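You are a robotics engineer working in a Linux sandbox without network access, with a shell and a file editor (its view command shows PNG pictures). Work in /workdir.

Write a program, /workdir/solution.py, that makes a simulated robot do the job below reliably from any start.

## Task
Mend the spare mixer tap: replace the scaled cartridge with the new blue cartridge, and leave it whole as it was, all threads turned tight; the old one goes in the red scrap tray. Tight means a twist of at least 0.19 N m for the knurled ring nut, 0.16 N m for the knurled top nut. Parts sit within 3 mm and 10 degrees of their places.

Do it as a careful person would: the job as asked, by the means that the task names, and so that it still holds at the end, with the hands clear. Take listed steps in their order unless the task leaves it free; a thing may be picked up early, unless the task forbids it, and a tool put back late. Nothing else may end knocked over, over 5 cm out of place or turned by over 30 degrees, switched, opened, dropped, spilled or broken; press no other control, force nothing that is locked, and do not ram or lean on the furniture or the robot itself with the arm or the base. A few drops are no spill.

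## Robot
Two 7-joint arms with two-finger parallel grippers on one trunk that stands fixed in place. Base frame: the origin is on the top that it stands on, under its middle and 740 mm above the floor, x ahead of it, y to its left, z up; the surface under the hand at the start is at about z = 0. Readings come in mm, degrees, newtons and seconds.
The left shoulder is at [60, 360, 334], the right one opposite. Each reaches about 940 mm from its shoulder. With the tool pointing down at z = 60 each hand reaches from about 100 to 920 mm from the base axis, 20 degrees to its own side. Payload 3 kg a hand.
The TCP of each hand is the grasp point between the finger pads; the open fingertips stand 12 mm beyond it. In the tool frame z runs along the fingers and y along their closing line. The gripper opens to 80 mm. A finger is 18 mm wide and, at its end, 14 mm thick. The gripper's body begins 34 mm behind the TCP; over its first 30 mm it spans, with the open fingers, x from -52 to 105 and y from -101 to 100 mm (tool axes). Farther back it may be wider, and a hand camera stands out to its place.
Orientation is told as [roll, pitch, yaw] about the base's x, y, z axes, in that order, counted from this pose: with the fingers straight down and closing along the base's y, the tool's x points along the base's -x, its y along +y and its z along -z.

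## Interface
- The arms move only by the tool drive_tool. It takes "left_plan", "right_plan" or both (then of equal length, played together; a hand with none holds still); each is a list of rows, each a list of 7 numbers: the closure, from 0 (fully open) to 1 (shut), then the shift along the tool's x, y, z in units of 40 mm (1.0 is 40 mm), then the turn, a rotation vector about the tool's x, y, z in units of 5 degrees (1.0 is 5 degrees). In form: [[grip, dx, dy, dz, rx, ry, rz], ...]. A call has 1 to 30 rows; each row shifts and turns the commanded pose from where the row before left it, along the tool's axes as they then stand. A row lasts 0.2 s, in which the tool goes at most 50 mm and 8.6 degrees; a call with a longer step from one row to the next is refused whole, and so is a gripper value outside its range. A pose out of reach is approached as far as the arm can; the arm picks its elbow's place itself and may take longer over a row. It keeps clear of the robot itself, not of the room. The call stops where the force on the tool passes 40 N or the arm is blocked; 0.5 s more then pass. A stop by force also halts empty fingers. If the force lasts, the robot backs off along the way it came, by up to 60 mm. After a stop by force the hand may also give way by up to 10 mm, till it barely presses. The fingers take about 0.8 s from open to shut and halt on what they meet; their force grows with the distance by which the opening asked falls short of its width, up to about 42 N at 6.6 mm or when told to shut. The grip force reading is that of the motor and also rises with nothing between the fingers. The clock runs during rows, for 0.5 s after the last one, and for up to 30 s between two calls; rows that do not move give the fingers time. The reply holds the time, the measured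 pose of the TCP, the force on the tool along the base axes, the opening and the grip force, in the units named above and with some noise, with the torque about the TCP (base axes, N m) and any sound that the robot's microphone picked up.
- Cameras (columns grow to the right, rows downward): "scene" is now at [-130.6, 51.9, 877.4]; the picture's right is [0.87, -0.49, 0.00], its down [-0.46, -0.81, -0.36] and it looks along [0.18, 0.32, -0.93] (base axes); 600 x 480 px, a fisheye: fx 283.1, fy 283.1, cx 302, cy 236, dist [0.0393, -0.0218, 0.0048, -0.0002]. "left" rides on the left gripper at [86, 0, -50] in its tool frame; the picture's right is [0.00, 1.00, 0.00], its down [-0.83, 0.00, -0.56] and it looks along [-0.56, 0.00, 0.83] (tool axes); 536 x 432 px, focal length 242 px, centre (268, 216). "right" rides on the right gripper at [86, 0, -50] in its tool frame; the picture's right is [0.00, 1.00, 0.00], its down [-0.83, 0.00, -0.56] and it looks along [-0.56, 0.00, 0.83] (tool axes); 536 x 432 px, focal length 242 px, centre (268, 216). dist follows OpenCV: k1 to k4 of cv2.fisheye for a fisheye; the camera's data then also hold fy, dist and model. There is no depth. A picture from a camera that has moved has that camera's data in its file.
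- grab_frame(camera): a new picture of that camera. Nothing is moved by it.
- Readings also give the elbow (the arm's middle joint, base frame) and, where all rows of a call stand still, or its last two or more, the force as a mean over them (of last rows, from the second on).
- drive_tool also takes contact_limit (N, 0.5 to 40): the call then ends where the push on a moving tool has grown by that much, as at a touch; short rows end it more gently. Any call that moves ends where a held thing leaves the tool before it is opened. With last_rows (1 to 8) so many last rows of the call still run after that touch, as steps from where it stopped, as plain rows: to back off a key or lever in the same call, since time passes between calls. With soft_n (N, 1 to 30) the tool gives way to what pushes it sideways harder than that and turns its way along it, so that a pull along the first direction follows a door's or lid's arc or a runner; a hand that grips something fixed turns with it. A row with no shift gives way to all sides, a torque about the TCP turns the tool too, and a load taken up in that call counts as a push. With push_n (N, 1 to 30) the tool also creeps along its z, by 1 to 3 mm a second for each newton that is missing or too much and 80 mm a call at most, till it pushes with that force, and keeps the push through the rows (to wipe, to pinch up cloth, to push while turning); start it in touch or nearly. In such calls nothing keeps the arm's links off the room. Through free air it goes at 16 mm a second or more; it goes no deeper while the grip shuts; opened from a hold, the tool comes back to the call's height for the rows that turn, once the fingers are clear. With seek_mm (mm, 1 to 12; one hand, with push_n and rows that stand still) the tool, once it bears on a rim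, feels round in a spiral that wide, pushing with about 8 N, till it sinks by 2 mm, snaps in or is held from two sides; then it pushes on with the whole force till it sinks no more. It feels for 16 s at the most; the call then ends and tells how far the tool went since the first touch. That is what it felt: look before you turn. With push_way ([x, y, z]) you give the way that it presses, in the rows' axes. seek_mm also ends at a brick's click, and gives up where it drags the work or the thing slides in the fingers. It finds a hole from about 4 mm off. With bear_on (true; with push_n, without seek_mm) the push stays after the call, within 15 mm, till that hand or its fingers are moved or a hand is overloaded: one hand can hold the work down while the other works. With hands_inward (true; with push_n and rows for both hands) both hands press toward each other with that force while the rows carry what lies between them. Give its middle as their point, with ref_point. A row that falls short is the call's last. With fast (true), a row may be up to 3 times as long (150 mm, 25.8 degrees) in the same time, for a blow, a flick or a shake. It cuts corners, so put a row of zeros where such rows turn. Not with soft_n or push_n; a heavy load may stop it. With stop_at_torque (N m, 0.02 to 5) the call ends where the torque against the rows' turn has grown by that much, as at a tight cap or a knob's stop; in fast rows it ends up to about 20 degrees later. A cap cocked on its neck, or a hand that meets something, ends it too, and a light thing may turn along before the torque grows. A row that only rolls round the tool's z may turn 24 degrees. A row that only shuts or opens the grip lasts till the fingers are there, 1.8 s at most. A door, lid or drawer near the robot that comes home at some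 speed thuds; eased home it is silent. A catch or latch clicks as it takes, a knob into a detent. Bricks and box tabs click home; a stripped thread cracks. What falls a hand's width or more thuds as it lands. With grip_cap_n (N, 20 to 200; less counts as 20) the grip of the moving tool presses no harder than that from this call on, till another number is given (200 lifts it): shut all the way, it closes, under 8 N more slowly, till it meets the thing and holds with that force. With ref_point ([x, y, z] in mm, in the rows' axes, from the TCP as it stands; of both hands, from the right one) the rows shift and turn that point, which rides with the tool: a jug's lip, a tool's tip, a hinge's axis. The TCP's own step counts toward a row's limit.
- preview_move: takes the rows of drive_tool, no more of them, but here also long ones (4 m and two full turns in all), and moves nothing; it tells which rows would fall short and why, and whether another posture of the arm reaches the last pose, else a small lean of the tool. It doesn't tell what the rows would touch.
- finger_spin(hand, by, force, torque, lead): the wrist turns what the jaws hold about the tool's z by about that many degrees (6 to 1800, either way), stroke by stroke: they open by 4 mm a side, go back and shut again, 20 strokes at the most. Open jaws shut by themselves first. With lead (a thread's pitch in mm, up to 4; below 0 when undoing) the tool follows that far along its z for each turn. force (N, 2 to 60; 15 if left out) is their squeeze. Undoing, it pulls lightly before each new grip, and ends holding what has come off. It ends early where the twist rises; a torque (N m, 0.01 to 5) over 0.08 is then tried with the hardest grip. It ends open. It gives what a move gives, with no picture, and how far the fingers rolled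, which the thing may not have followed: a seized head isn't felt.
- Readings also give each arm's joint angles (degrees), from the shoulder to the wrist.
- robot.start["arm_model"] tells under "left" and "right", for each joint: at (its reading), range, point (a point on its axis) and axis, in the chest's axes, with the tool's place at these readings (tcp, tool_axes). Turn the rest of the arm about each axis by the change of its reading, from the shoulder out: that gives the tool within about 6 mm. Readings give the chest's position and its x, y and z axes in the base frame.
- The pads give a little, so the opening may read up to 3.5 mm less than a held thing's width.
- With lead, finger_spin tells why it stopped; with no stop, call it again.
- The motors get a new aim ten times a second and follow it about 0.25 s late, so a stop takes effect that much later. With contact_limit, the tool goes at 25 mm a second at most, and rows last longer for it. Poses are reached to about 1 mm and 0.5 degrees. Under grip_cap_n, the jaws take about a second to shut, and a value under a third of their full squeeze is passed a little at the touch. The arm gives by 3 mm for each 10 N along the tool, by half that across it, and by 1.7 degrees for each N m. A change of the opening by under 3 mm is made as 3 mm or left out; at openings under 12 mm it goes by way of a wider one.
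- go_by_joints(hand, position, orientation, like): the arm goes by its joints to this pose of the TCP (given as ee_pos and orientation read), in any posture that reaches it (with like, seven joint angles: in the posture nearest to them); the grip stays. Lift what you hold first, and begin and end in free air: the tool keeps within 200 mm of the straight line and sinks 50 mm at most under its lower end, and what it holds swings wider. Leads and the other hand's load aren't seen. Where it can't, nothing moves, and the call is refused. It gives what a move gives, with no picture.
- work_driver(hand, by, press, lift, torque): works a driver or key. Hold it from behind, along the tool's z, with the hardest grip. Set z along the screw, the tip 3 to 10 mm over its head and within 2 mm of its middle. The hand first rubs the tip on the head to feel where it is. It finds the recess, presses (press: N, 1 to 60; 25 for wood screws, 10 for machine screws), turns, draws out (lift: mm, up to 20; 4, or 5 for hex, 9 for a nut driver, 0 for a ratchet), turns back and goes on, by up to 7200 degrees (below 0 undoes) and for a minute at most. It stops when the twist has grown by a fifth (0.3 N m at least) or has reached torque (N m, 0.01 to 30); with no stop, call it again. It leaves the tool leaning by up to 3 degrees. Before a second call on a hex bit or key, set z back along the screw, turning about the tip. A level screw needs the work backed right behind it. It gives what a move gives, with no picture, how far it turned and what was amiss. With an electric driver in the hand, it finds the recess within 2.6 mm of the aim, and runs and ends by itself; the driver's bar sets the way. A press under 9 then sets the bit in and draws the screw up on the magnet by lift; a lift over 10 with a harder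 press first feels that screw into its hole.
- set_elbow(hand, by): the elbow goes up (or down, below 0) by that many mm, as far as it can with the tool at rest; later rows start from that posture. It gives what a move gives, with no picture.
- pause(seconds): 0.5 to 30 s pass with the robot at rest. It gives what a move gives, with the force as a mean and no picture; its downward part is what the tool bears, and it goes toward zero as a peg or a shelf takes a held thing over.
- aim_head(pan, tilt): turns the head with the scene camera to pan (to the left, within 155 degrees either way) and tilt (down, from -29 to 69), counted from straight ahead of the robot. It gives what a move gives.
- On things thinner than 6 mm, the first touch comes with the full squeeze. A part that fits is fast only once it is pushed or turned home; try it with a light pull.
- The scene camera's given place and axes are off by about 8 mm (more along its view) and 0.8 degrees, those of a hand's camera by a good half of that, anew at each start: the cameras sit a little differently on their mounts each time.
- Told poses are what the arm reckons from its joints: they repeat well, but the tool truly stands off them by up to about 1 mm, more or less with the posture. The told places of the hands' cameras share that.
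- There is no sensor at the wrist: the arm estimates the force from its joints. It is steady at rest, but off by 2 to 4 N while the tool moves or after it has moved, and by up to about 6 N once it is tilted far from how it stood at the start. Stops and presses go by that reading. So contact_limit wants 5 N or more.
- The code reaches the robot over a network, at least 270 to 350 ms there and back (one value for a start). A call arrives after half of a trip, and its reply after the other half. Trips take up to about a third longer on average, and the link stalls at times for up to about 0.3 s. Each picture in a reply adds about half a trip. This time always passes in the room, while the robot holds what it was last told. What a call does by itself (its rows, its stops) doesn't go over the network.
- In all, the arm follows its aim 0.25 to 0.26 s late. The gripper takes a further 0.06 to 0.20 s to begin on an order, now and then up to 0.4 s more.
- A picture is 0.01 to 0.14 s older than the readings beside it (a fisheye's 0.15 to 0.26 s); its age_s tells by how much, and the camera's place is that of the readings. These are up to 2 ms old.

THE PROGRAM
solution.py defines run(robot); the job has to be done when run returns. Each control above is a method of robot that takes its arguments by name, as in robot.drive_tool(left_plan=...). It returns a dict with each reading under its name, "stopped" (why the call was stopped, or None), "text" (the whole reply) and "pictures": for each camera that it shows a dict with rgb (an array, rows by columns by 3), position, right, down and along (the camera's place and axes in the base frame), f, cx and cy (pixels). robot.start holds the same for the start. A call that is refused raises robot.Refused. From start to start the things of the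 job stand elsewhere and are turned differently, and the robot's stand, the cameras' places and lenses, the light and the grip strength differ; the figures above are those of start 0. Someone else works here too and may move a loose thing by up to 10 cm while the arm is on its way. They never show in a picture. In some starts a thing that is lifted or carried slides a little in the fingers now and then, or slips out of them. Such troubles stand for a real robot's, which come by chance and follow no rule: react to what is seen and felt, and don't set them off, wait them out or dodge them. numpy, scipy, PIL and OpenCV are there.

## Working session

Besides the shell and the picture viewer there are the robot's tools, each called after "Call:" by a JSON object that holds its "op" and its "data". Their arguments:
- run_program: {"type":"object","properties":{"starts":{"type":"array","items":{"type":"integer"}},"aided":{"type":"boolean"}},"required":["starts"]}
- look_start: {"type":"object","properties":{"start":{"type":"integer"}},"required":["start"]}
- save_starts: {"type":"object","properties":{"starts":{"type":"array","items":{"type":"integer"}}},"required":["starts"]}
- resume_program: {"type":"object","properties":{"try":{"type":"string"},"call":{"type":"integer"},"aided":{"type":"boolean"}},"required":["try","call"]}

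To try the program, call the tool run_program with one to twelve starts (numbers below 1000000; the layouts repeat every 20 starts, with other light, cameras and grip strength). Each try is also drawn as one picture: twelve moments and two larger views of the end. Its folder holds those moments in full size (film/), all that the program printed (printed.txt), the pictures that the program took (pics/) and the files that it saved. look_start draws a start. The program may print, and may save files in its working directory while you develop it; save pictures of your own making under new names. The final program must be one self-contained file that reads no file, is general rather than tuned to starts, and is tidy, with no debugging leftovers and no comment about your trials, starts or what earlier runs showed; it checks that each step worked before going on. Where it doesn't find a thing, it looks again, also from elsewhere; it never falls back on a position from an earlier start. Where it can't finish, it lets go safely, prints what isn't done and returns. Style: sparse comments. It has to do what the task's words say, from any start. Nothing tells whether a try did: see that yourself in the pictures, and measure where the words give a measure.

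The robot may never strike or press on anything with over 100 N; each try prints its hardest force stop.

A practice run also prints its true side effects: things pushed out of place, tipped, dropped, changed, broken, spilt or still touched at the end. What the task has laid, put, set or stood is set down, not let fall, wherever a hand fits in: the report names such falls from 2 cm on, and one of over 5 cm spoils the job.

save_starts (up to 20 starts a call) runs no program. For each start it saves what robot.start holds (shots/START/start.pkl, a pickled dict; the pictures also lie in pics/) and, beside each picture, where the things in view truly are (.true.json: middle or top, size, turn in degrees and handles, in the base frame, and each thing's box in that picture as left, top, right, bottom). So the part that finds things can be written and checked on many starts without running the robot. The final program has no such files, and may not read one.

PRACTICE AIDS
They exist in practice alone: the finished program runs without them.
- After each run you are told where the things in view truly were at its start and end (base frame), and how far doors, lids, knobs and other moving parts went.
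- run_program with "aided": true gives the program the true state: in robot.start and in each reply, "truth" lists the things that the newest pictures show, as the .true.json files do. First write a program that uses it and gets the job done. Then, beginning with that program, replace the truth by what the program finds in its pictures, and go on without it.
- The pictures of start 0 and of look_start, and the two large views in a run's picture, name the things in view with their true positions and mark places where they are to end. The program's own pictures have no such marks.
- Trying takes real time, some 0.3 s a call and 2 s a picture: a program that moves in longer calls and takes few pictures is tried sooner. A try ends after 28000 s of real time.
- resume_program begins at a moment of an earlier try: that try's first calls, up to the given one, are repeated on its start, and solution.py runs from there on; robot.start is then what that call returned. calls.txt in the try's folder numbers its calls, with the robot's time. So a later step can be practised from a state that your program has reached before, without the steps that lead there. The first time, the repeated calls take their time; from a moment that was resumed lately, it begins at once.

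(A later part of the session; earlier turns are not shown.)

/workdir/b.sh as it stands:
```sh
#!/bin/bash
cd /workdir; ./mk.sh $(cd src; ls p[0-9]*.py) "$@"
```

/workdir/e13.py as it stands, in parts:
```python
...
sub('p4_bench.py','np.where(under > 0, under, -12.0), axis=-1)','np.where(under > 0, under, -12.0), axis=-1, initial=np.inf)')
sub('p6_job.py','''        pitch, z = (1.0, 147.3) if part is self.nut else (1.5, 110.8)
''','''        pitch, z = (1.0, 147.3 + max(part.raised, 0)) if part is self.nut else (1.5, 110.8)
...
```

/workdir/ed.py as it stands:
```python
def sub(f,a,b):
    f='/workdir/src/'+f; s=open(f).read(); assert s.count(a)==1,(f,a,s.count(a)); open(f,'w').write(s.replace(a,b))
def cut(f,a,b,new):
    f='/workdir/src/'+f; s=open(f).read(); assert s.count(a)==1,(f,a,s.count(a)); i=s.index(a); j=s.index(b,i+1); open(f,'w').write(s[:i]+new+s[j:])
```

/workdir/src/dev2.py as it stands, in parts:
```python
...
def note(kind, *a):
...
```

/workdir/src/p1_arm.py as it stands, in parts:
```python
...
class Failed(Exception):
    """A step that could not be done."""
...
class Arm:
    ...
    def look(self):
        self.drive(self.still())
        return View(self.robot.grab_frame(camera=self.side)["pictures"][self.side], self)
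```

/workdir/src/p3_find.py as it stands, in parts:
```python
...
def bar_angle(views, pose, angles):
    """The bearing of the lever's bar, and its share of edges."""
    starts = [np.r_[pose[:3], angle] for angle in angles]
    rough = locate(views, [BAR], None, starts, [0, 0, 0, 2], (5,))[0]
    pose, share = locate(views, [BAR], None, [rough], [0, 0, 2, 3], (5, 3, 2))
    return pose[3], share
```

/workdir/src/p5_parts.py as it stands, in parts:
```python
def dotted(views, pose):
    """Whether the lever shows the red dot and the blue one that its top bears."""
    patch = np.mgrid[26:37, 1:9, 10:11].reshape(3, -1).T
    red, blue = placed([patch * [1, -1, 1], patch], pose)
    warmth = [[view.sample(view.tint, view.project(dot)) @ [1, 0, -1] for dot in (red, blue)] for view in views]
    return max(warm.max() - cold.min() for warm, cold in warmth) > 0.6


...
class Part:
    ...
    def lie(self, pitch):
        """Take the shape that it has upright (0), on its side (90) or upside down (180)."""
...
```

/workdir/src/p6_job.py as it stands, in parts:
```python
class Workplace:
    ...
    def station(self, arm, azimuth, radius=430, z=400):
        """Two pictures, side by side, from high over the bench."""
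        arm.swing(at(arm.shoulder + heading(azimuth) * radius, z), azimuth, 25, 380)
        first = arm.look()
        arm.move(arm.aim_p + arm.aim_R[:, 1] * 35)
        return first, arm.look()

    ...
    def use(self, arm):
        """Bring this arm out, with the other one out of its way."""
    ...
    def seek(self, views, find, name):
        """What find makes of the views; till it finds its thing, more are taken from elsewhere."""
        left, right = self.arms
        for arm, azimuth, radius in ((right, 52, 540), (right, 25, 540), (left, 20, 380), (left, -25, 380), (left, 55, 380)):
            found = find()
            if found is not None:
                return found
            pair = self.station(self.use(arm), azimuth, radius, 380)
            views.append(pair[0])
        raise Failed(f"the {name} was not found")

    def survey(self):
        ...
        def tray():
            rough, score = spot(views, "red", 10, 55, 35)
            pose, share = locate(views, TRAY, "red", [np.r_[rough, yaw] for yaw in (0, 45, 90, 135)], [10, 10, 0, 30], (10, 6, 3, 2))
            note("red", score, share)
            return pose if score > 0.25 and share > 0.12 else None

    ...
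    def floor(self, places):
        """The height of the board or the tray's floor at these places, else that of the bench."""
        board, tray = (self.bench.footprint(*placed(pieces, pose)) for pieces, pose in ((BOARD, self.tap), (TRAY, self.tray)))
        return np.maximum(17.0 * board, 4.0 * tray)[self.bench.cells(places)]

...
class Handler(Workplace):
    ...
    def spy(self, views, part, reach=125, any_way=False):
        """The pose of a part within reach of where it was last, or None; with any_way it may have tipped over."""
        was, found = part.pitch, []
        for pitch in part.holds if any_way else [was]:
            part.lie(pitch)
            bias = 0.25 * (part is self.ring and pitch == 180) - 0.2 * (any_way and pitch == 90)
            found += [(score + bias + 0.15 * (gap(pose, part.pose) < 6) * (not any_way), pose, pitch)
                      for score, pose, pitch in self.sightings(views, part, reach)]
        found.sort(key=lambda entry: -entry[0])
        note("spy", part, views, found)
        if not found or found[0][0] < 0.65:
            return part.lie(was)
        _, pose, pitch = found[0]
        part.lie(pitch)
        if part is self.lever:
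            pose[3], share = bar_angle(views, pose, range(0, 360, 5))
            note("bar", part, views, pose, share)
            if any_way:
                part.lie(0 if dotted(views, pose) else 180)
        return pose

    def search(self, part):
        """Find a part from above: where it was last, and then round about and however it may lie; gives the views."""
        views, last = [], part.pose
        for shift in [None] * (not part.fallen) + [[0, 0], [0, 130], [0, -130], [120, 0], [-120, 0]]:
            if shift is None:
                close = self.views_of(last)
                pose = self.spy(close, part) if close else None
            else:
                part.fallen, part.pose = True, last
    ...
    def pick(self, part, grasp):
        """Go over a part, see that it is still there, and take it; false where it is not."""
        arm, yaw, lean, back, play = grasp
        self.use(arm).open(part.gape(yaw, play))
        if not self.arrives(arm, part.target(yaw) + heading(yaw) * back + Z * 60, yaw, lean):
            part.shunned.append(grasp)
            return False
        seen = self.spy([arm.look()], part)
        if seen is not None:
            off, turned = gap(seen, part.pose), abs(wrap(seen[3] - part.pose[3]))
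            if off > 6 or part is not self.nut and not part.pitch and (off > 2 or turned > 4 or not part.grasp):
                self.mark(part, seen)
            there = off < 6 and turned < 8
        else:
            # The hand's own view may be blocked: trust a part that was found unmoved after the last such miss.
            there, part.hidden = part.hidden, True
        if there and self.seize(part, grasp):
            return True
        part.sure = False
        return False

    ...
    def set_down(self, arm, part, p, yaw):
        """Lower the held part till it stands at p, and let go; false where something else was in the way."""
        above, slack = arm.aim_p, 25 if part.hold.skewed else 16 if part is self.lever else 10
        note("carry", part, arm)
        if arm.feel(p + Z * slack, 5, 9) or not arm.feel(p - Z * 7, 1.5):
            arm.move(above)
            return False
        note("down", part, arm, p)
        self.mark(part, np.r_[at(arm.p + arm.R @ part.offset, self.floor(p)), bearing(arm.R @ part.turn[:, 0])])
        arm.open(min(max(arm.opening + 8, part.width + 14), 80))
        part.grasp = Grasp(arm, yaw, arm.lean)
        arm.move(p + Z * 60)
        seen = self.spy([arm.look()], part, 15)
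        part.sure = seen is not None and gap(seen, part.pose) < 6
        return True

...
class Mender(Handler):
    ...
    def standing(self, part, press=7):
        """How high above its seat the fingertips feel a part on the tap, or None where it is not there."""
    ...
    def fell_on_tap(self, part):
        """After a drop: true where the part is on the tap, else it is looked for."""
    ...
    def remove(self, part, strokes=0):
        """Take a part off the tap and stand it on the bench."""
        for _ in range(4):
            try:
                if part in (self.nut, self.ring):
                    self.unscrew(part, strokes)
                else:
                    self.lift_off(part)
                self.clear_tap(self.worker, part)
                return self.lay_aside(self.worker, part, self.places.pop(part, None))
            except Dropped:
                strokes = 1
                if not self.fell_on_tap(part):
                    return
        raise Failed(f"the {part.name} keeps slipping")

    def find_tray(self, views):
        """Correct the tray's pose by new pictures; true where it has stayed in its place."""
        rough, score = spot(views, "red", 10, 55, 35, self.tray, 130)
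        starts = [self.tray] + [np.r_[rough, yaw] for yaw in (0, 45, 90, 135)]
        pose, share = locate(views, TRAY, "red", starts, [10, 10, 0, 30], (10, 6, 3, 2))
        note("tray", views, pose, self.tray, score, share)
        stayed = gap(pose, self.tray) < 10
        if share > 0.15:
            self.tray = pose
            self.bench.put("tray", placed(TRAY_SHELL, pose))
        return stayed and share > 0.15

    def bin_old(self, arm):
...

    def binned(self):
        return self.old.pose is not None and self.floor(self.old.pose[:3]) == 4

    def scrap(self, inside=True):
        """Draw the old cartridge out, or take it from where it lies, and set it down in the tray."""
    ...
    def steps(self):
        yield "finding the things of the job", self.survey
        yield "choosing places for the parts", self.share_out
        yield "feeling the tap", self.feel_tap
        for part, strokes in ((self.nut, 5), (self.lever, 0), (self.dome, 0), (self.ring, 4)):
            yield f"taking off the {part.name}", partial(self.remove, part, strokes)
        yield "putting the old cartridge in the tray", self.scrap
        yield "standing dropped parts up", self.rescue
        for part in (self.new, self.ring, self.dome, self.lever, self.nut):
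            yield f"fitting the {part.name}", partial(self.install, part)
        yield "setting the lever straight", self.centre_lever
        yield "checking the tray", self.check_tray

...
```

```bash
cd /workdir && grep -E "^(2[4-9][0-9]|3[0-6][0-9]) " runs/044_start164/notes.txt | sed -E 's/np\.(float|int)64//g; s/ +/ /g' | grep -v choice | cut -c1-130; python lg.py 044_start164 293 312 | grep -v prev | sed -E 's/[a-z_:/ ]*(pick|search):old cartridge/\1/' | cut -c1-170
```

```text
245 dropped old cartridge r at[264.3 164. 160.3] lean0 w0.0 inhand[-36.9 144.9 142.7] tilt90 
257 spy old cartridge v1 0.86p90e[ 4.2 18.9] 0.79p90e[15. 15.8] 0.51p0e[226.4 -32.7] moved149 tilt90
285 spy old cartridge v2 0.81p90e[ 5.7 17.5] 0.64p0e[ 3.9 19.3] 0.56p0e[-6.5 -7.5] moved19 tilt90
293 draw_out old cartridge ((35.5, 46, 6.5), (20, 15, 10, 5), ((523.7834607668135), -30, 0, 16), (array([320. , 320. , 35.5]), (18
299 spy old cartridge v1 0.39p90e[65.1 50.4] 0.37p90e[-13.4 -92. ] 0.32p90e[71. 4.3] moved18 tilt90
314 spy old cartridge v2 1.28p90e[ 5.3 17. ] 0.54p90e[ -8.1 -26.4] 0.40p90e[-27.2 -23.5] moved18 tilt90
322 draw_out old cartridge ((35.5, 46, 6.5), (20, 15, 10, 5), ((523.5713312757964), -30, 0, 16), (array([330. , 300. , 35.5]), (19
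328 spy old cartridge v1 0.78p90e[ 84.7 -70.5] 0.66p90e[ 55.4 -23.8] 0.39p90e[65.2 50.6] moved18 tilt90
341 spy old cartridge v2 1.19p90e[ 5.6 17.2] 1.12p90e[ 166.6 -162. ] 0.87p90e[ 168.3 -147.8] moved110 tilt90
356 spy old cartridge v2 1.28p90e[ 5.3 17.3] 0.48p90e[ 9.3 31. ] 0.38p90e[ 5.5 -9.3] moved18 tilt90
364 draw_out old cartridge ((35.5, 46, 6.5), (20, 15, 10, 5), ((523.5937343824423), -30, 0, 16), (array([330. , 300. , 35.5]), (19
293 468pick/open/_slip [207.9 175.2 329.2] y4 w61.9 F[ 0 -2 -2] T-0.16 
295 473pick/arrives/follow/_slip [123.1 214.4 274. ] y164 w61.9 F[ 1 -3  1] T-0.46 
296 476pick/arrives/follow/_slip [125.  214.3  94.5] y164 w61.9 F[ 0 -4  1] T-0.31 
297 477pick/look/_slip [125.2 214.2  93.9] y164 w61.9 F[ 0 -3  0] T-0.25 
298 LOOKpick/look new[370 187  36]y107t0 lev[130  71   8]y-15t0 ring[159 140   8]y49t0 dome[399 101  14]y73t0 nut[380 271   8]y-27t0 old[120 201  17]y-15t90 tray[199 287 
299 481search/views_of/open/_slip [125.2 214.2  93.8] y164 w80.2 F[ 0 -3  0] T-0.23 
302 488search/views_of/arrives/follow/_slip [211.8 226.  262.2] y3 w80.2 F[-2 -2 -1] T-0.15 
303 489search/views_of/arrives/follow/_slip [212.5 225.7 149.3] y3 w80.2 F[-1 -1  2] T-0.03 
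304 490search/views_of/look/_slip [212.2 225.4 149.1] y4 w80.2 F[-1  0  1] T-0.04 
305 LOOKsearch/views_of/look new[370 187  36]y107t0 lev[130  71   8]y-15t0 ring[159 140   8]y49t0 dome[399 101  14]y73t0 nut[380 271   8]y-27t0 old[120 201  17]y-15t90 tr
310 499search/views_of/arrives/follow/_slip [210.2 225.2 294.3] y-161 w80.2 F[-3  0 -2] T-0.24 
311 502search/views_of/arrives/follow/_slip [113.9 180.7 238.3] y-106 w80.2 F[-3 -2 -1] T-0.23 
```

```bash
cd /workdir && grep -E "^(6[0-9][0-9]|7[0-6][0-9]) " runs/044_start162/notes.txt | sed -E 's/np\.(float|int)64//g; s/ +/ /g' | grep -v choice | cut -c1-130; python lg.py 044_start162 598 610 | cut -c1-200
```

```text
604 hold lever r at[160. 179.5 15. ] lean0 w37.3 inhand[ 0.8 -0.6 7. ] tilt0 
609 dropped lever r at[161.5 179.7 200.6] lean0 w0.0 inhand[117.9 -19.6 191.8] tilt178 stopped in row 9 (right hand): the held thi
617 spy lever v1 0.97p0e[ -77.4 -109.6] 0.81p180e[ -83. -110.4] 0.43p0e[-27.8 166.6] moved119 tilt176
617 bar 45 err 176 0.38
629 spy lever v2 0.96p0e[ -81.3 -110.6] 0.76p180e[ -84.3 -110.2] 0.21p0e[ -52.3 -132.6] moved134 tilt176
629 bar 59 err -170 0.29
631 draw_out lever ((14, 20, 45), (0, -5, -10), ((276.7834556423866), 15, 0, 8), (array([140. , 150. , 15.68]), (30)))
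638 spy lever v1 0.65p180e[ -81.1 -114.8] 0.52p180e[-80.8 -99.4] 0.52p180e[-52.8 -56.7] moved137 tilt176
650 spy lever v2 0.88p180e[ -85.1 -109. ] 0.69p180e[ -78. -102.8] 0.42p180e[ 9.8 10.1] moved137 tilt176
650 bar 56 err -173 0.24
652 draw_out lever ((14, 20, 70), (0, -5, -10), ((78.33445909637496), 0, 0, 8), (array([160., 150., 14.]), (15)))
658 spy lever v1 0.71p180e[ -77.1 -103.6] 0.29p180e[-55.6 -61.3] 0.21p180e[ -40.5 -126. ] moved138 tilt176
658 bar 58 err -171 0.34
669 spy lever v2 0.85p180e[ -78. -102.6] 0.66p180e[-1.2 0.2] 0.40p180e[ 9.7 10. ] moved129 tilt176
669 bar 57 err -172 0.23
671 draw_out lever ((14, 20, 45), (0, -5, -10), ((86.71280321375568), 0, 0, 8), (array([150., 160., 14.]), (15)))
677 spy lever v1 0.86p180e[ -76.2 -105.9] 0.75p180e[ -83.7 -109.4] 0.31p180e[-59.1 -64. ] moved129 tilt176
677 bar 60 err -169 0.25
681 hold lever r at[220.6 74.9 13.2] lean0 w18.5 inhand[-92.3 -2.6 6. ] tilt177 
688 carry lever r at[149.9 160.2 73.9] lean0 w18.5 inhand[-91.7 -1.8 5.6] tilt177 
690 down lever 4.5
694 spy lever v1 0.05p180e[-114.7 -21.3] 0.02p180e[-128.9 7.3] 0.01p180e[-144.1 2.6] moved130 tilt90
709 spy lever v2 0.67p180e[ -42. -130.7] 0.31p180e[-24.8 11.7] 0.26p180e[-79.9 0.6] moved130 tilt90
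709 bar 326 err 152 0.18
722 spy lever v2 0.74p180e[ -48.3 -124.9] 0.27p180e[ -20.5 -153. ] 0.13p180e[ -66.5 -155.6] moved137 tilt90
722 bar 300 err 126 0.24
733 spy lever v2 0.89p180e[ -48.4 -123.7] 0.75p180e[ -42.3 -116.7] 0.68p180e[ -39.1 -123.9] moved134 tilt90
733 bar 285 err 111 0.16
735 draw_out lever ((14, 20, 45), (0, -5, -10), ((502.27398028170995), 0, 0, 8), (array([140., 150., 14.]), (30)))
741 spy lever v1 0.62p180e[ -59.8 -100.5] 0.59p180e[ -37.9 -122.9] 0.36p180e[-21.2 -80.6] moved133 tilt90
752 spy lever v2 0.90p180e[ -47.7 -124.1] 0.76p180e[ -42.1 -116.6] 0.32p180e[ -82.1 -138.5] moved133 tilt90
752 bar 293 err 119 0.20
754 draw_out lever ((14, 20, 45), (0, -5, -10), ((510.48380361668836), 0, 0, 8), (array([140., 150., 14.]), (30)))
760 spy lever v1 0.62p180e[ -62.6 -102.9] 0.58p180e[ -37.4 -122.6] 0.42p180e[ -42.5 -115.2] moved133 tilt90
598 992s r nstall:lever/take:lever/pick:lever/seize:lever/feel/move/_slip [161.1 179.9  17.8] y150 w53.5 F[-1  0  0] T0.12 
599 994s r install:lever/take:lever/pick:lever/seize:lever/settle/_slip [161.1 179.7  15. ] y150 w53.5 F[0 0 0] T0.12 
600 995s r install:lever/take:lever/pick:lever/seize:lever/settle/_slip [160.7 180.1  13.6] y150 w53.5 F[0 1 0] T0.10 
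601 997s r install:lever/take:lever/pick:lever/seize:lever/settle/_slip [160.  179.5  14.9] y150 w53.5 F[-1  0  0] T0.02 
602 999s r stall:lever/take:lever/pick:lever/seize:lever/shut:lever/_slip [160.  179.5  15. ] y150 w37.3 F[-1  0  0] T0.02 
603 LOOK ever/pick:lever/seize:lever/_hold2:lever/hold:lever/note:lever new[280 345 107]y-90t0 lev[126 199   8]y-29t0 ring[282 345 100]y-116t0 dome[282 345 103]y-90t0 nut[179 251   8]y143t0 old[279 58
604 1001s r :lever/take:lever/pick:lever/seize:lever/feel/move/_slip:lever [161.3 179.1  40. ] y150 w37.3 F[ 0  1 -1] T-0.10 
605 prev install:lever/fit_on:lever/reaches/course/can ok
606 prev install:lever/fit_on:lever/arrives/course/can ok
607 1004s r install:lever/fit_on:lever/arrives/follow/_slip:lever [161.5 179.7 200.6] y150 w0.0 F[-1  1  0] T-0.12 STOP stopped in row 9 (right hand): the held thing left the tool; the commanded pose 
608 LOOK install:lever/fell_on_tap:lever/note:lever new[280 345 107]y-90t0 lev[247 108   9]y48t178 ring[282 345 100]y-116t0 dome[282 345 103]y-90t0 nut[179 251   8]y143t0 old[279 586  40]y21t0
609 1006s r stall:lever/fell_on_tap:lever/search:lever/views_of/open/_slip [161.5 179.7 200.4] y150 w79.9 F[-1  1 -1] T-0.08 
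```

```bash
cd /workdir && cat runs/0{38,39,41,42,43,44}*/notes.txt | grep -E "^[0-9]+ bar " | awk '{e=$5<0?-$5:$5; b=int($6*10); k=(e<10||e>170)?(e<10?"ok":"flip"):"bad"; c[k" "b]++} END{for(x in c) print x,c[x]}' | sort | tr '\n' ';'
```

```text
bad 1 9;bad 2 5;flip 1 1;flip 2 2;flip 3 2;ok 3 2;ok 4 8;ok 5 13;ok 6 30;ok 7 45;ok 8 22;ok 9 3;
```

```bash
cd /workdir && for r in 042_start116 044_start166; do python lg.py $r 0 2000 'LOOK.*:dome' | sed -E 's/^([0-9]+) LOOK .*\/([a-z_]+:dome\/[a-z_:]+) .*(dome\[[^]]*\]y[-0-9]+t[0-9]+).*/\1 \2 \3/' | cut -c1-90; grep -E "dome" runs/$r/notes.txt | grep -E "hold|carry|lower|seek|press|down" | cut -c1-110; done; python lg.py 042_start116 386 402 | grep -v -E "prev|LOOK" | sed -E 's/ [^ ]*fit_on:dome//' | cut -c1-150
```

```text
152 hold:dome/note:dome dome[282  45 103]y-90t0
158 set_down:dome/note:dome dome[319 259  70]y142t0
164 set_down:dome/look dome[319 259  14]y142t0
374 pick:dome/look dome[319 259  14]y142t0
380 hold:dome/note:dome dome[319 260  14]y142t0
389 fit_on:dome/note:dome dome[283  45 168]y-98t0
153 hold dome r at[281.2  44.8 111.1] lean-0 w51.2 inhand[-0.6  0.6  8.1] tilt0 
159 carry dome r at[319.  259.4  81.2] lean0 w50.2 inhand[-0.2  0.3 11.2] tilt0 
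161 down dome 3.4
381 hold dome r at[319.8 260.3  21.4] lean-0 w50.5 inhand[-0.8 -0.1  7.4] tilt0 
390 carry dome r at[280.7  45.5 176.4] lean-0 w50.5 inhand[-2.2  0.7  8.4] tilt0 
391 lower dome h16.8 d[-0.6  0.7] F[-1.5  0.3  0.5] 
392 seek dome h0.6 d[-1.9  1.2] F[-1.8  1.   1. ] the right tool went since the first touch: [-1.1, 0.2, 0.2] 
394 lower dome h0.5 d[-1.9  1.1] F[-2.4  0.8  0.6] 
401 press dome h16.0 d[-0.1  1.1] F[-2.2  0.7  3.2] heard: snap | stopped in row 9 (right hand): the force on 
186 hold:dome/note:dome dome[282  45 103]y-90t0
192 set_down:dome/note:dome dome[380 139  74]y121t0
198 set_down:dome/look dome[380 140  14]y121t0
733 pick:dome/look dome[438 212  14]y109t0
739 LOOK install:dome/take:dome/ready:dome/search:dome/views_of/look new[281  45 107]y-93t
744 LOOK install:dome/take:dome/ready:dome/search:dome/views_of/look new[281  45 107]y-93t
753 pick:dome/look dome[438 212  14]y109t0
758 hold:dome/note:dome dome[438 213  14]y109t0
767 fit_on:dome/note:dome dome[282  46 169]y-101t0
187 hold dome r at[281.9  45.4 111.4] lean0 w51.0 inhand[-0.3 -0.3  8.4] tilt0 
193 carry dome r at[379.4 139.7  82.5] lean-0 w51.0 inhand[0.6 0.7 8.5] tilt0 
195 down dome 0.3
759 hold dome r at[437.2 213.9  21.9] lean0 w50.5 inhand[-0.8 -0.9  7.9] tilt0 
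768 carry dome r at[281.4  46.3 177. ] lean-0 w50.5 inhand[ 0.6 -0.   8. ] tilt0 
770 lower dome h-0.1 d[0.  0.5] F[-1.3 -2.   6.4] 
777 press dome h16.3 d[0.4 0.8] F[ 0.6 -0.3  5.5] heard: snap | stopped in row 9 (right hand): the force on th
386 697s r/arrives/follow [280.   44.6 178.3] y-31 w50.5 F[-1  2 -1] T-0.03 
387 699s r/settle [280.   44.5 175. ] y-31 w50.5 F[-2  2 -1] T0.02 
388 701s r/settle [280.7  45.5 176.4] y-30 w50.5 F[ 0  3 -2] T-0.01 
390 708s r/lower:dome/feel/move [280.9  45.7 128.5] y-30 w50.5 F[-2  0  0] T-0.01 STOP stopped in row 28 (right hand): the force on the tool changed b
391 718s r/push [279.6  46.2 112.3] y-31 w50.5 F[-2  1  1] T-0.09 STOP the right tool went since the first touch: [-1.1, 0.2, 0.2] | stopped in row 2 
392 719s r/move [279.5  46.2 113. ] y-31 w50.5 F[-2  0 -1] T-0.11 
393 721s r/lower:dome/feel/move [279.6  46.1 112.2] y-31 w50.5 F[-2  1  1] T-0.01 STOP stopped in row 3 (right hand): the force on the tool changed by
394 722s r/open [279.6  46.1 112.2] y-31 w62.4 F[-3  1  0] T-0.01 
395 723s r/move [278.6  45.8 174.8] y-31 w62.4 F[-1  1 -1] T-0.10 
396 724s r install:dome/make_fast:dome/standing:dome/over_tap/move [281.   45.1 174.8] y-31 w62.4 F[-1  1  0] T-0.10 
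397 726s r install:dome/make_fast:dome/standing:dome/over_tap [280.9  45.1 174.8] y-31 w30.4 F[-2  1  0] T-0.11 
398 728s r install:dome/make_fast:dome/standing:dome/feel/move [281.   45.2 133.4] y-31 w30.4 F[-2  0  0] T0.12 
399 731s r install:dome/make_fast:dome/standing:dome/feel/move [280.5  45.5 128.9] y-31 w30.4 F[-2  0  1] T0.06 STOP stopped in row 7 (right hand): th
400 733s r install:dome/make_fast:dome/standing:dome/feel/move [281.4  46.1 127.7] y-31 w30.4 F[-2  1  3] T-0.01 STOP heard: snap | stopped in row 9 (
401 735s r install:dome/make_fast:dome/standing:dome/move [280.4  43.5 174.2] y-31 w30.4 F[-2  2  0] T-0.17 
```

```bash
cd /workdir && cat > e14.py <<'EOF'
from ed import *
sub('p6_job.py','''        for arm, azimuth, radius in ((right, 52, 540), (right, 25, 540), (left, 20, 380), (left, -25, 380), (left, 55, 380)):
            found = find()
            if found is not None:
                return found
            pair = self.station(self.use(arm), azimuth, radius, 380)
            views.append(pair[0])
        raise Failed(f"the {name} was not found")
''','''        others = [(right, 52, 540), (right, 25, 540), (left, 20, 380), (left, -25, 380), (left, 55, 380)]
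        while (found := find()) is None:
            if not others:
                raise Failed(f"the {name} was not found")
            arm, azimuth, radius = others.pop(0)
            views.append(self.station(self.use(arm), azimuth, radius, 380)[0])
        return found
''')
cut('p6_job.py','        found.sort(key=lambda entry: -entry[0])\n','    def search(self, part):','''        found.sort(key=lambda entry: -entry[0])
        note("spy", part, views, found)
        for score, pose, pitch in found:
            if score < 0.65:
                break
            part.lie(pitch)
            if part is self.lever:
                pose[3], share = bar_angle(views, pose, range(0, 360, 5))
                note("bar", part, views, pose, share)
                if any_way and share < 0.35:
                    continue
                if any_way:
                    part.lie(0 if dotted(views, pose) else 180)
            return pose
        return part.lie(was)

''')
sub('p6_job.py','''        seen = self.spy([arm.look()], part)
        if seen is not None:''','''        seen = self.spy([arm.look()], part, 15)
        if seen is not None:''')
sub('p6_job.py','''            except Dropped:
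                inside = self.fell_on_tap(self.old)
            except Failed:
                if self.binned():
                    return
                raise
        raise Failed("the old cartridge keeps slipping")

    def check_tray(self):
        """See that the old cartridge is still in the tray."""
        self.find_tray(self.search(self.old))
        if not self.binned():
            self.scrap(False)
''','''            except Dropped:
                inside = self.fell_on_tap(self.old)
        raise Failed("the old cartridge keeps slipping")

    def empty_tap(self):
        """Scrap the old cartridge; where it has fallen out of reach, it is left till the bench is clearer."""
        try:
            self.scrap()
        except Failed:
            if self.worker.load or self.standing(self.old) is not None:
                raise

    def check_tray(self):
        """See that the old cartridge is in the tray."""
        self.find_tray(self.search(self.old))
        if self.floor(self.old.pose[:3]) != 4:
            self.scrap(False)
''')
sub('p6_job.py','''    def binned(self):
        return self.old.pose is not None and self.floor(self.old.pose[:3]) == 4

''','')
sub('p6_job.py','yield "putting the old cartridge in the tray", self.scrap','yield "taking out the old cartridge", self.empty_tap')
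sub('p6_job.py','yield "checking the tray", self.check_tray','yield "seeing the old cartridge into the tray", self.check_tray')
EOF
python e14.py && ./b.sh dev1.py dev2.py
```

```text
1993 ../solution.py
```

Call:
{"op": "run_program", "data": {"starts": [170,171,172,173,174,175,176,177,178,179,180,182], "aided": true}}

```text
start 170: the program ran to its end; ended at 918 s after 547 calls; force stops 0; side effects: none; picture: runs/045_start170/film.png
truly, at the start (base frame, mm): blue cartridge middle [199.0, 222.0, 36.0], turned -51.0 degrees; loose chrome lever middle [232.0, 135.0, 125.0], turned -90.0 degrees; chrome dome middle [232.0, 95.0, 103.0], turned -90.0 degrees; knurled top nut middle [232.0, 95.0, 141.0], turned -90.0 degrees; mend scrap top [232.0, 335.0, 4.0], turned -90.0 degrees; vent tube middle [412.0, -43.0, 51.0], turned 90.0 degrees; vent tube middle [412.0, -105.0, 51.0], turned 90.0 degrees; vent tube middle [412.0, -167.0, 51.0], turned 90.0 degrees; green baby bottle middle [307.0, -50.0, 55.0], turned -70.0 degrees; vent stand middle [412.0, -105.0, 23.0], turned -90.0 degrees; tap leaflet middle [580.0, 278.0, 133.0], turned -89.0 degrees; yellow baby bottle middle [307.0, -133.0, 55.0], turned -50.0 degrees
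truly, at the end (base frame, mm): blue cartridge middle [321.0, 63.0, 36.0], turned 120.0 degrees; loose chrome lever middle [398.0, 140.0, 8.0], turned -134.0 degrees; knurled ring nut middle [130.0, 151.0, 8.0], turned -90.0 degrees; chrome dome middle [330.0, 201.0, 14.0], turned 112.0 degrees; knurled top nut middle [130.0, 69.0, 8.0], turned 59.0 degrees; scaled cartridge middle [221.0, 78.0, 121.0], turned -96.0 degrees; mend scrap top [232.0, 335.0, 4.0], turned -90.0 degrees; vent tube middle [412.0, -43.0, 51.0], turned 90.0 degrees; green baby bottle middle [307.0, -50.0, 55.0], turned -70.0 degrees; vent tube middle [412.0, -105.0, 51.0], turned 90.0 degrees; yellow hood middle [197.0, -43.0, 23.0], turned 90.0 degrees; yellow baby bottle middle [307.0, -133.0, 55.0], turned -50.0 degrees; vent stand middle [412.0, -105.0, 23.0], turned -90.0 degrees; vent tube middle [412.0, -167.0, 51.0], turned 90.0 degrees; pink collar middle [197.0, -121.0, 10.0], turned 90.0 degrees; teat middle [197.0, -199.0, 19.0], turned 90.0 degrees
Stopped: the new cartridge did not go on. Not done: fitting the new cartridge; fitting the ring nut; fitting the dome; fitting the lever; fitting the top nut; setting the lever straight; seeing the old cartridge into the tray

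start 171: the program ran to its end; ended at 898 s after 526 calls; force stops 0; side effects: none; picture: runs/045_start171/film.png
truly, at the start (base frame, mm): blue cartridge middle [164.0, 231.0, 36.0], turned 19.0 degrees; loose chrome lever middle [282.0, 85.0, 125.0], turned -90.0 degrees; chrome dome middle [282.0, 45.0, 103.0], turned -90.0 degrees; knurled top nut middle [282.0, 45.0, 141.0], turned -90.0 degrees; mend scrap top [282.0, 285.0, 4.0], turned -90.0 degrees; tap leaflet middle [625.0, 74.0, 133.0], turned -90.0 degrees; vent tube middle [462.0, -93.0, 51.0], turned 90.0 degrees; vent tube middle [462.0, -155.0, 51.0], turned 90.0 degrees; pan support middle [347.0, 600.0, 22.0], turned -70.0 degrees; vent tube middle [462.0, -217.0, 51.0], turned 90.0 degrees; vent stand middle [462.0, -155.0, 23.0], turned -90.0 degrees; red scrap tray middle [282.0, 285.0, 13.0], turned -90.0 degrees; green baby bottle middle [357.0, -100.0, 55.0], turned -70.0 degrees
truly, at the end (base frame, mm): loose chrome lever middle [282.0, 84.0, 125.0], turned -90.0 degrees; chrome dome middle [282.0, 45.0, 103.0], turned -90.0 degrees; knurled top nut middle [282.0, 45.0, 141.0], turned 128.0 degrees; scaled cartridge middle [280.0, 282.0, 40.0], turned -83.0 degrees; mend scrap top [282.0, 285.0, 4.0], turned -90.0 degrees; red scrap tray middle [282.0, 285.0, 13.0], turned -90.0 degrees; tap leaflet middle [625.0, 74.0, 133.0], turned -90.0 degrees; pan support middle [347.0, 600.0, 22.0], turned -70.0 degrees; vent tube middle [462.0, -93.0, 51.0], turned 90.0 degrees; green baby bottle middle [357.0, -100.0, 55.0], turned -70.0 degrees; yellow hood middle [247.0, -93.0, 23.0], turned 90.0 degrees; coffee pot ring middle [172.0, 610.0, 6.0], turned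 90.0 degrees
The tap is mended.

start 172: the program ran to its end; ended at 981 s after 579 calls; force stops 0; side effects: none; picture: runs/045_start172/film.png
truly, at the start (base frame, mm): blue cartridge middle [125.0, 200.0, 36.0], turned -144.0 degrees; loose chrome lever middle [282.0, 85.0, 125.0], turned -90.0 degrees; chrome dome middle [282.0, 45.0, 103.0], turned -90.0 degrees; knurled top nut middle [282.0, 45.0, 141.0], turned -90.0 degrees; mend scrap top [254.0, 230.0, 4.0], turned 167.0 degrees; tap leaflet middle [609.0, 141.0, 133.0], turned -93.0 degrees; vent tube middle [462.0, -93.0, 51.0], turned 90.0 degrees; vent tube middle [462.0, -155.0, 51.0], turned 90.0 degrees; vent tube middle [462.0, -217.0, 51.0], turned 90.0 degrees; pan support middle [347.0, 600.0, 22.0], turned -70.0 degrees; vent stand middle [462.0, -155.0, 23.0], turned -90.0 degrees
truly, at the end (base frame, mm): scaled cartridge middle [252.0, 227.0, 40.0], turned -28.0 degrees; red scrap tray middle [254.0, 230.0, 13.0], turned 167.0 degrees; yellow hood middle [247.0, -93.0, 23.0], turned 90.0 degrees; coffee pot ring middle [172.0, 610.0, 6.0], turned 90.0 degrees; pan support middle [347.0, 600.0, 22.0], turned -70.0 degrees; green baby bottle middle [357.0, -100.0, 55.0], turned -70.0 degrees
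The tap is mended.

start 173: the program ran to its end; ended at 1154 s after 658 calls; force stops 2, the hardest at 47 N; side effects: none; picture: runs/045_start173/film.png
truly, at the start (base frame, mm): loose chrome lever middle [282.0, 385.0, 125.0], turned -90.0 degrees; chrome dome middle [282.0, 345.0, 103.0], turned -90.0 degrees; knurled top nut middle [282.0, 345.0, 141.0], turned -90.0 degrees; mend scrap top [282.0, 585.0, 4.0], turned -90.0 degrees; tap leaflet middle [512.0, 494.0, 133.0], turned -75.0 degrees; vent tube middle [462.0, 83.0, 51.0], turned 90.0 degrees; baby bottle leaflet middle [631.0, -105.0, 133.0], turned -90.0 degrees; vent tube middle [462.0, 145.0, 51.0], turned 90.0 degrees; vent tube middle [462.0, 207.0, 51.0], turned 90.0 degrees; vent stand middle [462.0, 145.0, 23.0], turned -90.0 degrees; yellow baby bottle middle [357.0, 117.0, 55.0], turned -50.0 degrees; red scrap tray middle [282.0, 585.0, 13.0], turned -90.0 degrees; green baby bottle middle [357.0, 200.0, 55.0], turned -70.0 degrees; bottle holder middle [357.0, -105.0, 16.0], turned -90.0 degrees
truly, at the end (base frame, mm): loose chrome lever middle [282.0, 384.0, 125.0], turned -89.0 degrees; chrome dome middle [282.0, 345.0, 103.0], turned -90.0 degrees; knurled top nut middle [282.0, 345.0, 141.0], turned 130.0 degrees; scaled cartridge middle [284.0, 587.0, 40.0], turned 46.0 degrees; mend scrap top [282.0, 585.0, 4.0], turned -90.0 degrees; tap leaflet middle [512.0, 494.0, 133.0], turned -75.0 degrees; red scrap tray middle [282.0, 585.0, 13.0], turned -90.0 degrees; baby bottle leaflet middle [631.0, -105.0, 133.0], turned -90.0 degrees; vent tube middle [462.0, 207.0, 51.0], turned 90.0 degrees; green baby bottle middle [357.0, 200.0, 55.0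], turned -70.0 degrees; yellow hood middle [247.0, 207.0, 23.0], turned 90.0 degrees; pink baby bottle middle [357.0, -330.0, 55.0], turned -90.0 degrees; bottle holder middle [357.0, -105.0, 16.0], turned -90.0 degrees; vent tube middle [462.0, 145.0, 51.0], turned 90.0 degrees; vent tube middle [462.0, 83.0, 51.0], turned 90.0 degrees
The tap is mended.

start 174: the program ran to its end; ended at 933 s after 512 calls; force stops 0; side effects: none; picture: runs/045_start174/film.png
truly, at the start (base frame, mm): blue cartridge middle [178.0, 169.0, 36.0], turned -108.0 degrees; loose chrome lever middle [282.0, 85.0, 125.0], turned -90.0 degrees; chrome dome middle [282.0, 45.0, 103.0], turned -90.0 degrees; knurled top nut middle [282.0, 45.0, 141.0], turned -90.0 degrees; mend scrap top [282.0, 285.0, 4.0], turned -90.0 degrees; vent tube middle [462.0, -93.0, 51.0], turned 90.0 degrees; pan support middle [347.0, 600.0, 22.0], turned -70.0 degrees; vent tube middle [462.0, -155.0, 51.0], turned 90.0 degrees; tap leaflet middle [559.0, 195.0, 133.0], turned -106.0 degrees; vent tube middle [462.0, -217.0, 51.0], turned 90.0 degrees; green baby bottle middle [357.0, -100.0, 55.0], turned -70.0 degrees; vent stand middle [462.0, -155.0, 23.0], turned -90.0 degrees; red scrap tray middle [282.0, 285.0, 13.0], turned -90.0 degrees; yellow baby bottle middle [357.0, -183.0, 55.0], turned -50.0 degrees
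truly, at the end (base frame, mm): loose chrome lever middle [282.0, 84.0, 125.0], turned -91.0 degrees; chrome dome middle [282.0, 45.0, 103.0], turned -90.0 degrees; knurled top nut middle [282.0, 45.0, 141.0], turned 126.0 degrees; scaled cartridge middle [280.0, 286.0, 40.0], turned -83.0 degrees; mend scrap top [282.0, 285.0, 4.0], turned -90.0 degrees; red scrap tray middle [282.0, 285.0, 13.0], turned -90.0 degrees; tap leaflet middle [559.0, 195.0, 133.0], turned -106.0 degrees; pan support middle [347.0, 600.0, 22.0], turned -70.0 degrees; vent tube middle [462.0, -93.0, 51.0], turned 90.0 degrees; green baby bottle middle [357.0, -100.0, 55.0], turned -70.0 degrees; yellow hood middle [247.0, -93.0, 23.0], turned 90.0 degrees; coffee pot ring middle [172.0, 610.0, 6.0], turned 90.0 degrees
The tap is mended.

start 175: the program ran to its end; ended at 926 s after 518 calls; force stops 0; side effects: none; picture: runs/045_start175/film.png
truly, at the start (base frame, mm): blue cartridge middle [332.0, 225.0, 36.0], turned -28.0 degrees; loose chrome lever middle [282.0, 135.0, 125.0], turned -90.0 degrees; chrome dome middle [282.0, 95.0, 103.0], turned -90.0 degrees; knurled top nut middle [282.0, 95.0, 141.0], turned -90.0 degrees; mend scrap top [282.0, 335.0, 4.0], turned -90.0 degrees; tap leaflet middle [612.0, 122.0, 133.0], turned -90.0 degrees; vent tube middle [462.0, -43.0, 51.0], turned 90.0 degrees; vent tube middle [462.0, -105.0, 51.0], turned 90.0 degrees; vent tube middle [462.0, -167.0, 51.0], turned 90.0 degrees; vent stand middle [462.0, -105.0, 23.0], turned -90.0 degrees; green baby bottle middle [357.0, -50.0, 55.0], turned -70.0 degrees; pan support middle [347.0, 650.0, 22.0], turned -70.0 degrees; yellow baby bottle middle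 [357.0, -133.0, 55.0], turned -50.0 degrees
truly, at the end (base frame, mm): loose chrome lever middle [282.0, 134.0, 125.0], turned -90.0 degrees; chrome dome middle [282.0, 95.0, 103.0], turned -93.0 degrees; knurled top nut middle [282.0, 95.0, 141.0], turned 125.0 degrees; scaled cartridge middle [280.0, 333.0, 40.0], turned -91.0 degrees; mend scrap top [282.0, 335.0, 4.0], turned -90.0 degrees; red scrap tray middle [282.0, 335.0, 13.0], turned -90.0 degrees; pan support middle [347.0, 650.0, 22.0], turned -70.0 degrees; tap leaflet middle [612.0, 122.0, 133.0], turned -90.0 degrees; coffee pot ring middle [172.0, 660.0, 6.0], turned 90.0 degrees
The tap is mended.

start 176: the program ran to its end; ended at 1017 s after 619 calls; force stops 0; side effects: none; picture: runs/045_start176/film.png
truly, at the start (base frame, mm): blue cartridge middle [380.0, -20.0, 36.0], turned -36.0 degrees; loose chrome lever middle [282.0, 85.0, 125.0], turned -90.0 degrees; chrome dome middle [282.0, 45.0, 103.0], turned -90.0 degrees; knurled top nut middle [282.0, 45.0, 141.0], turned -90.0 degrees; mend scrap top [151.0, 208.0, 4.0], turned 8.0 degrees; tap leaflet middle [534.0, 196.0, 133.0], turned -90.0 degrees; vent tube middle [462.0, -155.0, 51.0], turned 90.0 degrees; vent tube middle [462.0, -93.0, 51.0], turned 90.0 degrees; vent tube middle [462.0, -217.0, 51.0], turned 90.0 degrees; vent stand middle [462.0, -155.0, 23.0], turned -90.0 degrees; baby bottle leaflet middle [631.0, -405.0, 133.0], turned -90.0 degrees; green baby bottle middle [357.0, -100.0, 55.0], turned -70.0 degrees; yellow baby bottle middle [357.0, -183.0, 55.0], turned -50.0 degrees
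truly, at the end (base frame, mm): loose chrome lever middle [282.0, 84.0, 125.0], turned -90.0 degrees; chrome dome middle [282.0, 45.0, 103.0], turned -101.0 degrees; knurled top nut middle [282.0, 45.0, 141.0], turned 128.0 degrees; scaled cartridge middle [152.0, 206.0, 40.0], turned -29.0 degrees; red scrap tray middle [151.0, 208.0, 13.0], turned 8.0 degrees; yellow hood middle [247.0, -93.0, 23.0], turned 90.0 degrees; green baby bottle middle [357.0, -100.0, 55.0], turned -70.0 degrees; pink collar middle [247.0, -171.0, 10.0], turned 90.0 degrees; yellow baby bottle middle [357.0, -183.0, 55.0], turned -50.0 degrees; vent tube middle [462.0, -93.0, 51.0], turned 90.0 degrees; tap leaflet middle [534.0, 196.0, 133.0], turned -90.0 degrees
The tap is mended.

start 177: the program ran to its end; ended at 841 s after 511 calls; force stops 0; side effects: none; picture: runs/045_start177/film.png
truly, at the start (base frame, mm): blue cartridge middle [162.0, 236.0, 36.0], turned -117.0 degrees; loose chrome lever middle [282.0, 85.0, 125.0], turned -90.0 degrees; chrome dome middle [282.0, 45.0, 103.0], turned -90.0 degrees; knurled top nut middle [282.0, 45.0, 141.0], turned -90.0 degrees; mend scrap top [282.0, 285.0, 4.0], turned -90.0 degrees; vent tube middle [462.0, -93.0, 51.0], turned 90.0 degrees; tap leaflet middle [532.0, 188.0, 133.0], turned -100.0 degrees; vent tube middle [462.0, -155.0, 51.0], turned 90.0 degrees; vent tube middle [462.0, -217.0, 51.0], turned 90.0 degrees; green baby bottle middle [357.0, -100.0, 55.0], turned -70.0 degrees; vent stand middle [462.0, -155.0, 23.0], turned -90.0 degrees; red scrap tray middle [282.0, 285.0, 13.0], turned -90.0 degrees; pan support middle [347.0, 600.0, 22.0], turned -70.0 degrees
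truly, at the end (base frame, mm): loose chrome lever middle [282.0, 84.0, 125.0], turned -91.0 degrees; chrome dome middle [282.0, 45.0, 103.0], turned -90.0 degrees; knurled top nut middle [282.0, 45.0, 141.0], turned 124.0 degrees; scaled cartridge middle [279.0, 285.0, 40.0], turned -80.0 degrees; mend scrap top [282.0, 285.0, 4.0], turned -90.0 degrees; tap leaflet middle [532.0, 188.0, 133.0], turned -100.0 degrees; red scrap tray middle [282.0, 285.0, 13.0], turned -90.0 degrees; pan support middle [347.0, 600.0, 22.0], turned -70.0 degrees; vent tube middle [462.0, -93.0, 51.0], turned 90.0 degrees; green baby bottle middle [357.0, -100.0, 55.0], turned -70.0 degrees; yellow hood middle [247.0, -93.0, 23.0], turned 90.0 degrees; coffee pot ring middle [172.0, 610.0, 6.0], turned 90.0 degrees
The tap is mended.

start 178: the program ran to its end; ended at 867 s after 505 calls; force stops 0; side effects: none; picture: runs/045_start178/film.png
truly, at the start (base frame, mm): blue cartridge middle [228.0, 262.0, 36.0], turned -125.0 degrees; loose chrome lever middle [232.0, 35.0, 125.0], turned -90.0 degrees; chrome dome middle [232.0, -5.0, 103.0], turned -90.0 degrees; knurled top nut middle [232.0, -5.0, 141.0], turned -90.0 degrees; mend scrap top [212.0, 157.0, 4.0], turned -4.0 degrees; tap leaflet middle [562.0, 29.0, 133.0], turned -88.0 degrees; vent tube middle [412.0, -143.0, 51.0], turned 90.0 degrees; vent tube middle [412.0, -205.0, 51.0], turned 90.0 degrees; vent tube middle [412.0, -267.0, 51.0], turned 90.0 degrees; vent stand middle [412.0, -205.0, 23.0], turned -90.0 degrees; baby bottle leaflet middle [581.0, -455.0, 133.0], turned -90.0 degrees
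truly, at the end (base frame, mm): loose chrome lever middle [232.0, 34.0, 125.0], turned -90.0 degrees; chrome dome middle [232.0, -5.0, 103.0], turned -90.0 degrees; knurled top nut middle [232.0, -5.0, 141.0], turned 129.0 degrees; scaled cartridge middle [186.0, 171.0, 40.0], turned -49.0 degrees; mend scrap top [212.0, 157.0, 4.0], turned -4.0 degrees; red scrap tray middle [212.0, 157.0, 13.0], turned -4.0 degrees; tap leaflet middle [562.0, 29.0, 133.0], turned -88.0 degrees; pan support middle [297.0, 550.0, 22.0], turned -70.0 degrees; green baby bottle middle [307.0, -150.0, 55.0], turned -70.0 degrees; yellow hood middle [197.0, -143.0, 23.0], turned 90.0 degrees; coffee pot ring middle [122.0, 560.0, 6.0], turned 90.0 degrees
The tap is mended.

start 179: the program ran to its end; ended at 881 s after 529 calls; force stops 0; side effects: none; picture: runs/045_start179/film.png
truly, at the start (base frame, mm): blue cartridge middle [126.0, 201.0, 36.0], turned 10.0 degrees; loose chrome lever middle [282.0, 85.0, 125.0], turned -90.0 degrees; chrome dome middle [282.0, 45.0, 103.0], turned -90.0 degrees; knurled top nut middle [282.0, 45.0, 141.0], turned -90.0 degrees; mend scrap top [282.0, 285.0, 4.0], turned -90.0 degrees; vent tube middle [462.0, -93.0, 51.0], turned 90.0 degrees; tap leaflet middle [558.0, 229.0, 133.0], turned -88.0 degrees; vent tube middle [462.0, -155.0, 51.0], turned 90.0 degrees; red scrap tray middle [282.0, 285.0, 13.0], turned -90.0 degrees; green baby bottle middle [357.0, -100.0, 55.0], turned -70.0 degrees; vent tube middle [462.0, -217.0, 51.0], turned 90.0 degrees; vent stand middle [462.0, -155.0, 23.0], turned -90.0 degrees; pan support middle [347.0, 600.0, 22.0], turned -70.0 degrees; yellow baby bottle middle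 [357.0, -183.0, 55.0], turned -50.0 degrees
truly, at the end (base frame, mm): loose chrome lever middle [282.0, 84.0, 125.0], turned -91.0 degrees; chrome dome middle [282.0, 45.0, 103.0], turned -90.0 degrees; knurled top nut middle [282.0, 45.0, 141.0], turned 129.0 degrees; scaled cartridge middle [280.0, 282.0, 40.0], turned -83.0 degrees; mend scrap top [282.0, 285.0, 4.0], turned -90.0 degrees; red scrap tray middle [282.0, 285.0, 13.0], turned -90.0 degrees; tap leaflet middle [558.0, 229.0, 133.0], turned -88.0 degrees; pan support middle [347.0, 600.0, 22.0], turned -70.0 degrees; vent tube middle [462.0, -93.0, 51.0], turned 90.0 degrees; green baby bottle middle [357.0, -100.0, 55.0], turned -70.0 degrees; yellow hood middle [247.0, -93.0, 23.0], turned 90.0 degrees; coffee pot ring middle [172.0, 610.0, 6.0], turned 90.0 degrees
The tap is mended.

start 180: the program ran to its end; ended at 579 s after 945 calls; force stops 0; side effects: none; picture: runs/045_start180/film.png
truly, at the start (base frame, mm): blue cartridge middle [309.0, 180.0, 36.0], turned 177.0 degrees; loose chrome lever middle [232.0, 35.0, 125.0], turned -90.0 degrees; chrome dome middle [232.0, -5.0, 103.0], turned -90.0 degrees; knurled top nut middle [232.0, -5.0, 141.0], turned -90.0 degrees; mend scrap top [88.0, 142.0, 4.0], turned 17.0 degrees; vent tube middle [412.0, -143.0, 51.0], turned 90.0 degrees; vent tube middle [412.0, -205.0, 51.0], turned 90.0 degrees; tap leaflet middle [520.0, 120.0, 133.0], turned -94.0 degrees; vent tube middle [412.0, -267.0, 51.0], turned 90.0 degrees; vent stand middle [412.0, -205.0, 23.0], turned -90.0 degrees; green baby bottle middle [307.0, -150.0, 55.0], turned -70.0 degrees; yellow baby bottle middle [307.0, -233.0, 55.0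], turned -50.0 degrees; baby bottle leaflet middle [581.0, -455.0, 133.0], turned -90.0 degrees
truly, at the end (base frame, mm): blue cartridge middle [309.0, 180.0, 36.0], turned 177.0 degrees; loose chrome lever middle [269.0, 221.0, 8.0], turned 75.0 degrees; knurled ring nut middle [141.0, 50.0, 8.0], turned -101.0 degrees; chrome dome middle [350.0, 220.0, 14.0], turned -48.0 degrees; mend scrap top [88.0, 142.0, 4.0], turned 17.0 degrees; red scrap tray middle [88.0, 142.0, 13.0], turned 17.0 degrees; yellow hood middle [197.0, -143.0, 23.0], turned 90.0 degrees; green baby bottle middle [307.0, -150.0, 55.0], turned -70.0 degrees; pink collar middle [197.0, -221.0, 10.0], turned 90.0 degrees; yellow baby bottle middle [307.0, -233.0, 55.0], turned -50.0 degrees; vent tube middle [412.0, -143.0, 51.0], turned 90.0 degrees; vent tube middle [412.0, -205.0, 51.0], turned 90.0 degrees; vent stand middle [412.0, -205.0, 23.0], turned -90.0 degrees; tap leaflet middle [520.0, 120.0, 133.0], turned -94.0 degrees; vent tube middle [412.0, -267.0, 51.0], turned 90.0 degrees
Stopped: the arm did not get where it was sent. Not done: taking out the old cartridge; standing dropped parts up; fitting the new cartridge; fitting the ring nut; fitting the dome; fitting the lever; fitting the top nut; setting the lever straight; seeing the old cartridge into the tray

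start 182: the program ran to its end; ended at 1103 s after 620 calls; force stops 0; side effects: none; picture: runs/045_start182/film.png
truly, at the start (base frame, mm): loose chrome lever middle [282.0, 385.0, 125.0], turned -90.0 degrees; chrome dome middle [282.0, 345.0, 103.0], turned -90.0 degrees; knurled top nut middle [282.0, 345.0, 141.0], turned -90.0 degrees; mend scrap top [282.0, 585.0, 4.0], turned -90.0 degrees; vent tube middle [462.0, 83.0, 51.0], turned 90.0 degrees; vent tube middle [462.0, 145.0, 51.0], turned 90.0 degrees; baby bottle leaflet middle [631.0, -105.0, 133.0], turned -90.0 degrees; vent tube middle [462.0, 207.0, 51.0], turned 90.0 degrees; vent stand middle [462.0, 145.0, 23.0], turned -90.0 degrees; yellow baby bottle middle [357.0, 117.0, 55.0], turned -50.0 degrees; green baby bottle middle [357.0, 200.0, 55.0], turned -70.0 degrees; bottle holder middle [357.0, -105.0, 16.0], turned -90.0 degrees; tap leaflet middle [628.0, 493.0, 133.0], turned -90.0 degrees; red scrap tray middle [282.0, 585.0, 13.0], turned -90.0 degrees; green hood middle [247.0, -27.0, 23.0], turned 90.0 degrees; teat middle [247.0, 51.0, 19.0], turned 90.0 degrees
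truly, at the end (base frame, mm): loose chrome lever middle [282.0, 385.0, 125.0], turned -90.0 degrees; chrome dome middle [282.0, 345.0, 103.0], turned -90.0 degrees; knurled top nut middle [282.0, 345.0, 141.0], turned 124.0 degrees; scaled cartridge middle [281.0, 585.0, 40.0], turned -45.0 degrees; red scrap tray middle [282.0, 585.0, 13.0], turned -90.0 degrees; coffee pot ring middle [172.0, 910.0, 6.0], turned 90.0 degrees; pan support middle [347.0, 900.0, 22.0], turned -70.0 degrees; baby bottle leaflet middle [631.0, -105.0, 133.0], turned -90.0 degrees; bottle holder middle [357.0, -105.0, 16.0], turned -90.0 degrees; vent tube middle [462.0, 83.0, 51.0], turned 90.0 degrees; tap leaflet middle [628.0, 493.0, 133.0], turned -90.0 degrees
The tap is mended.
```

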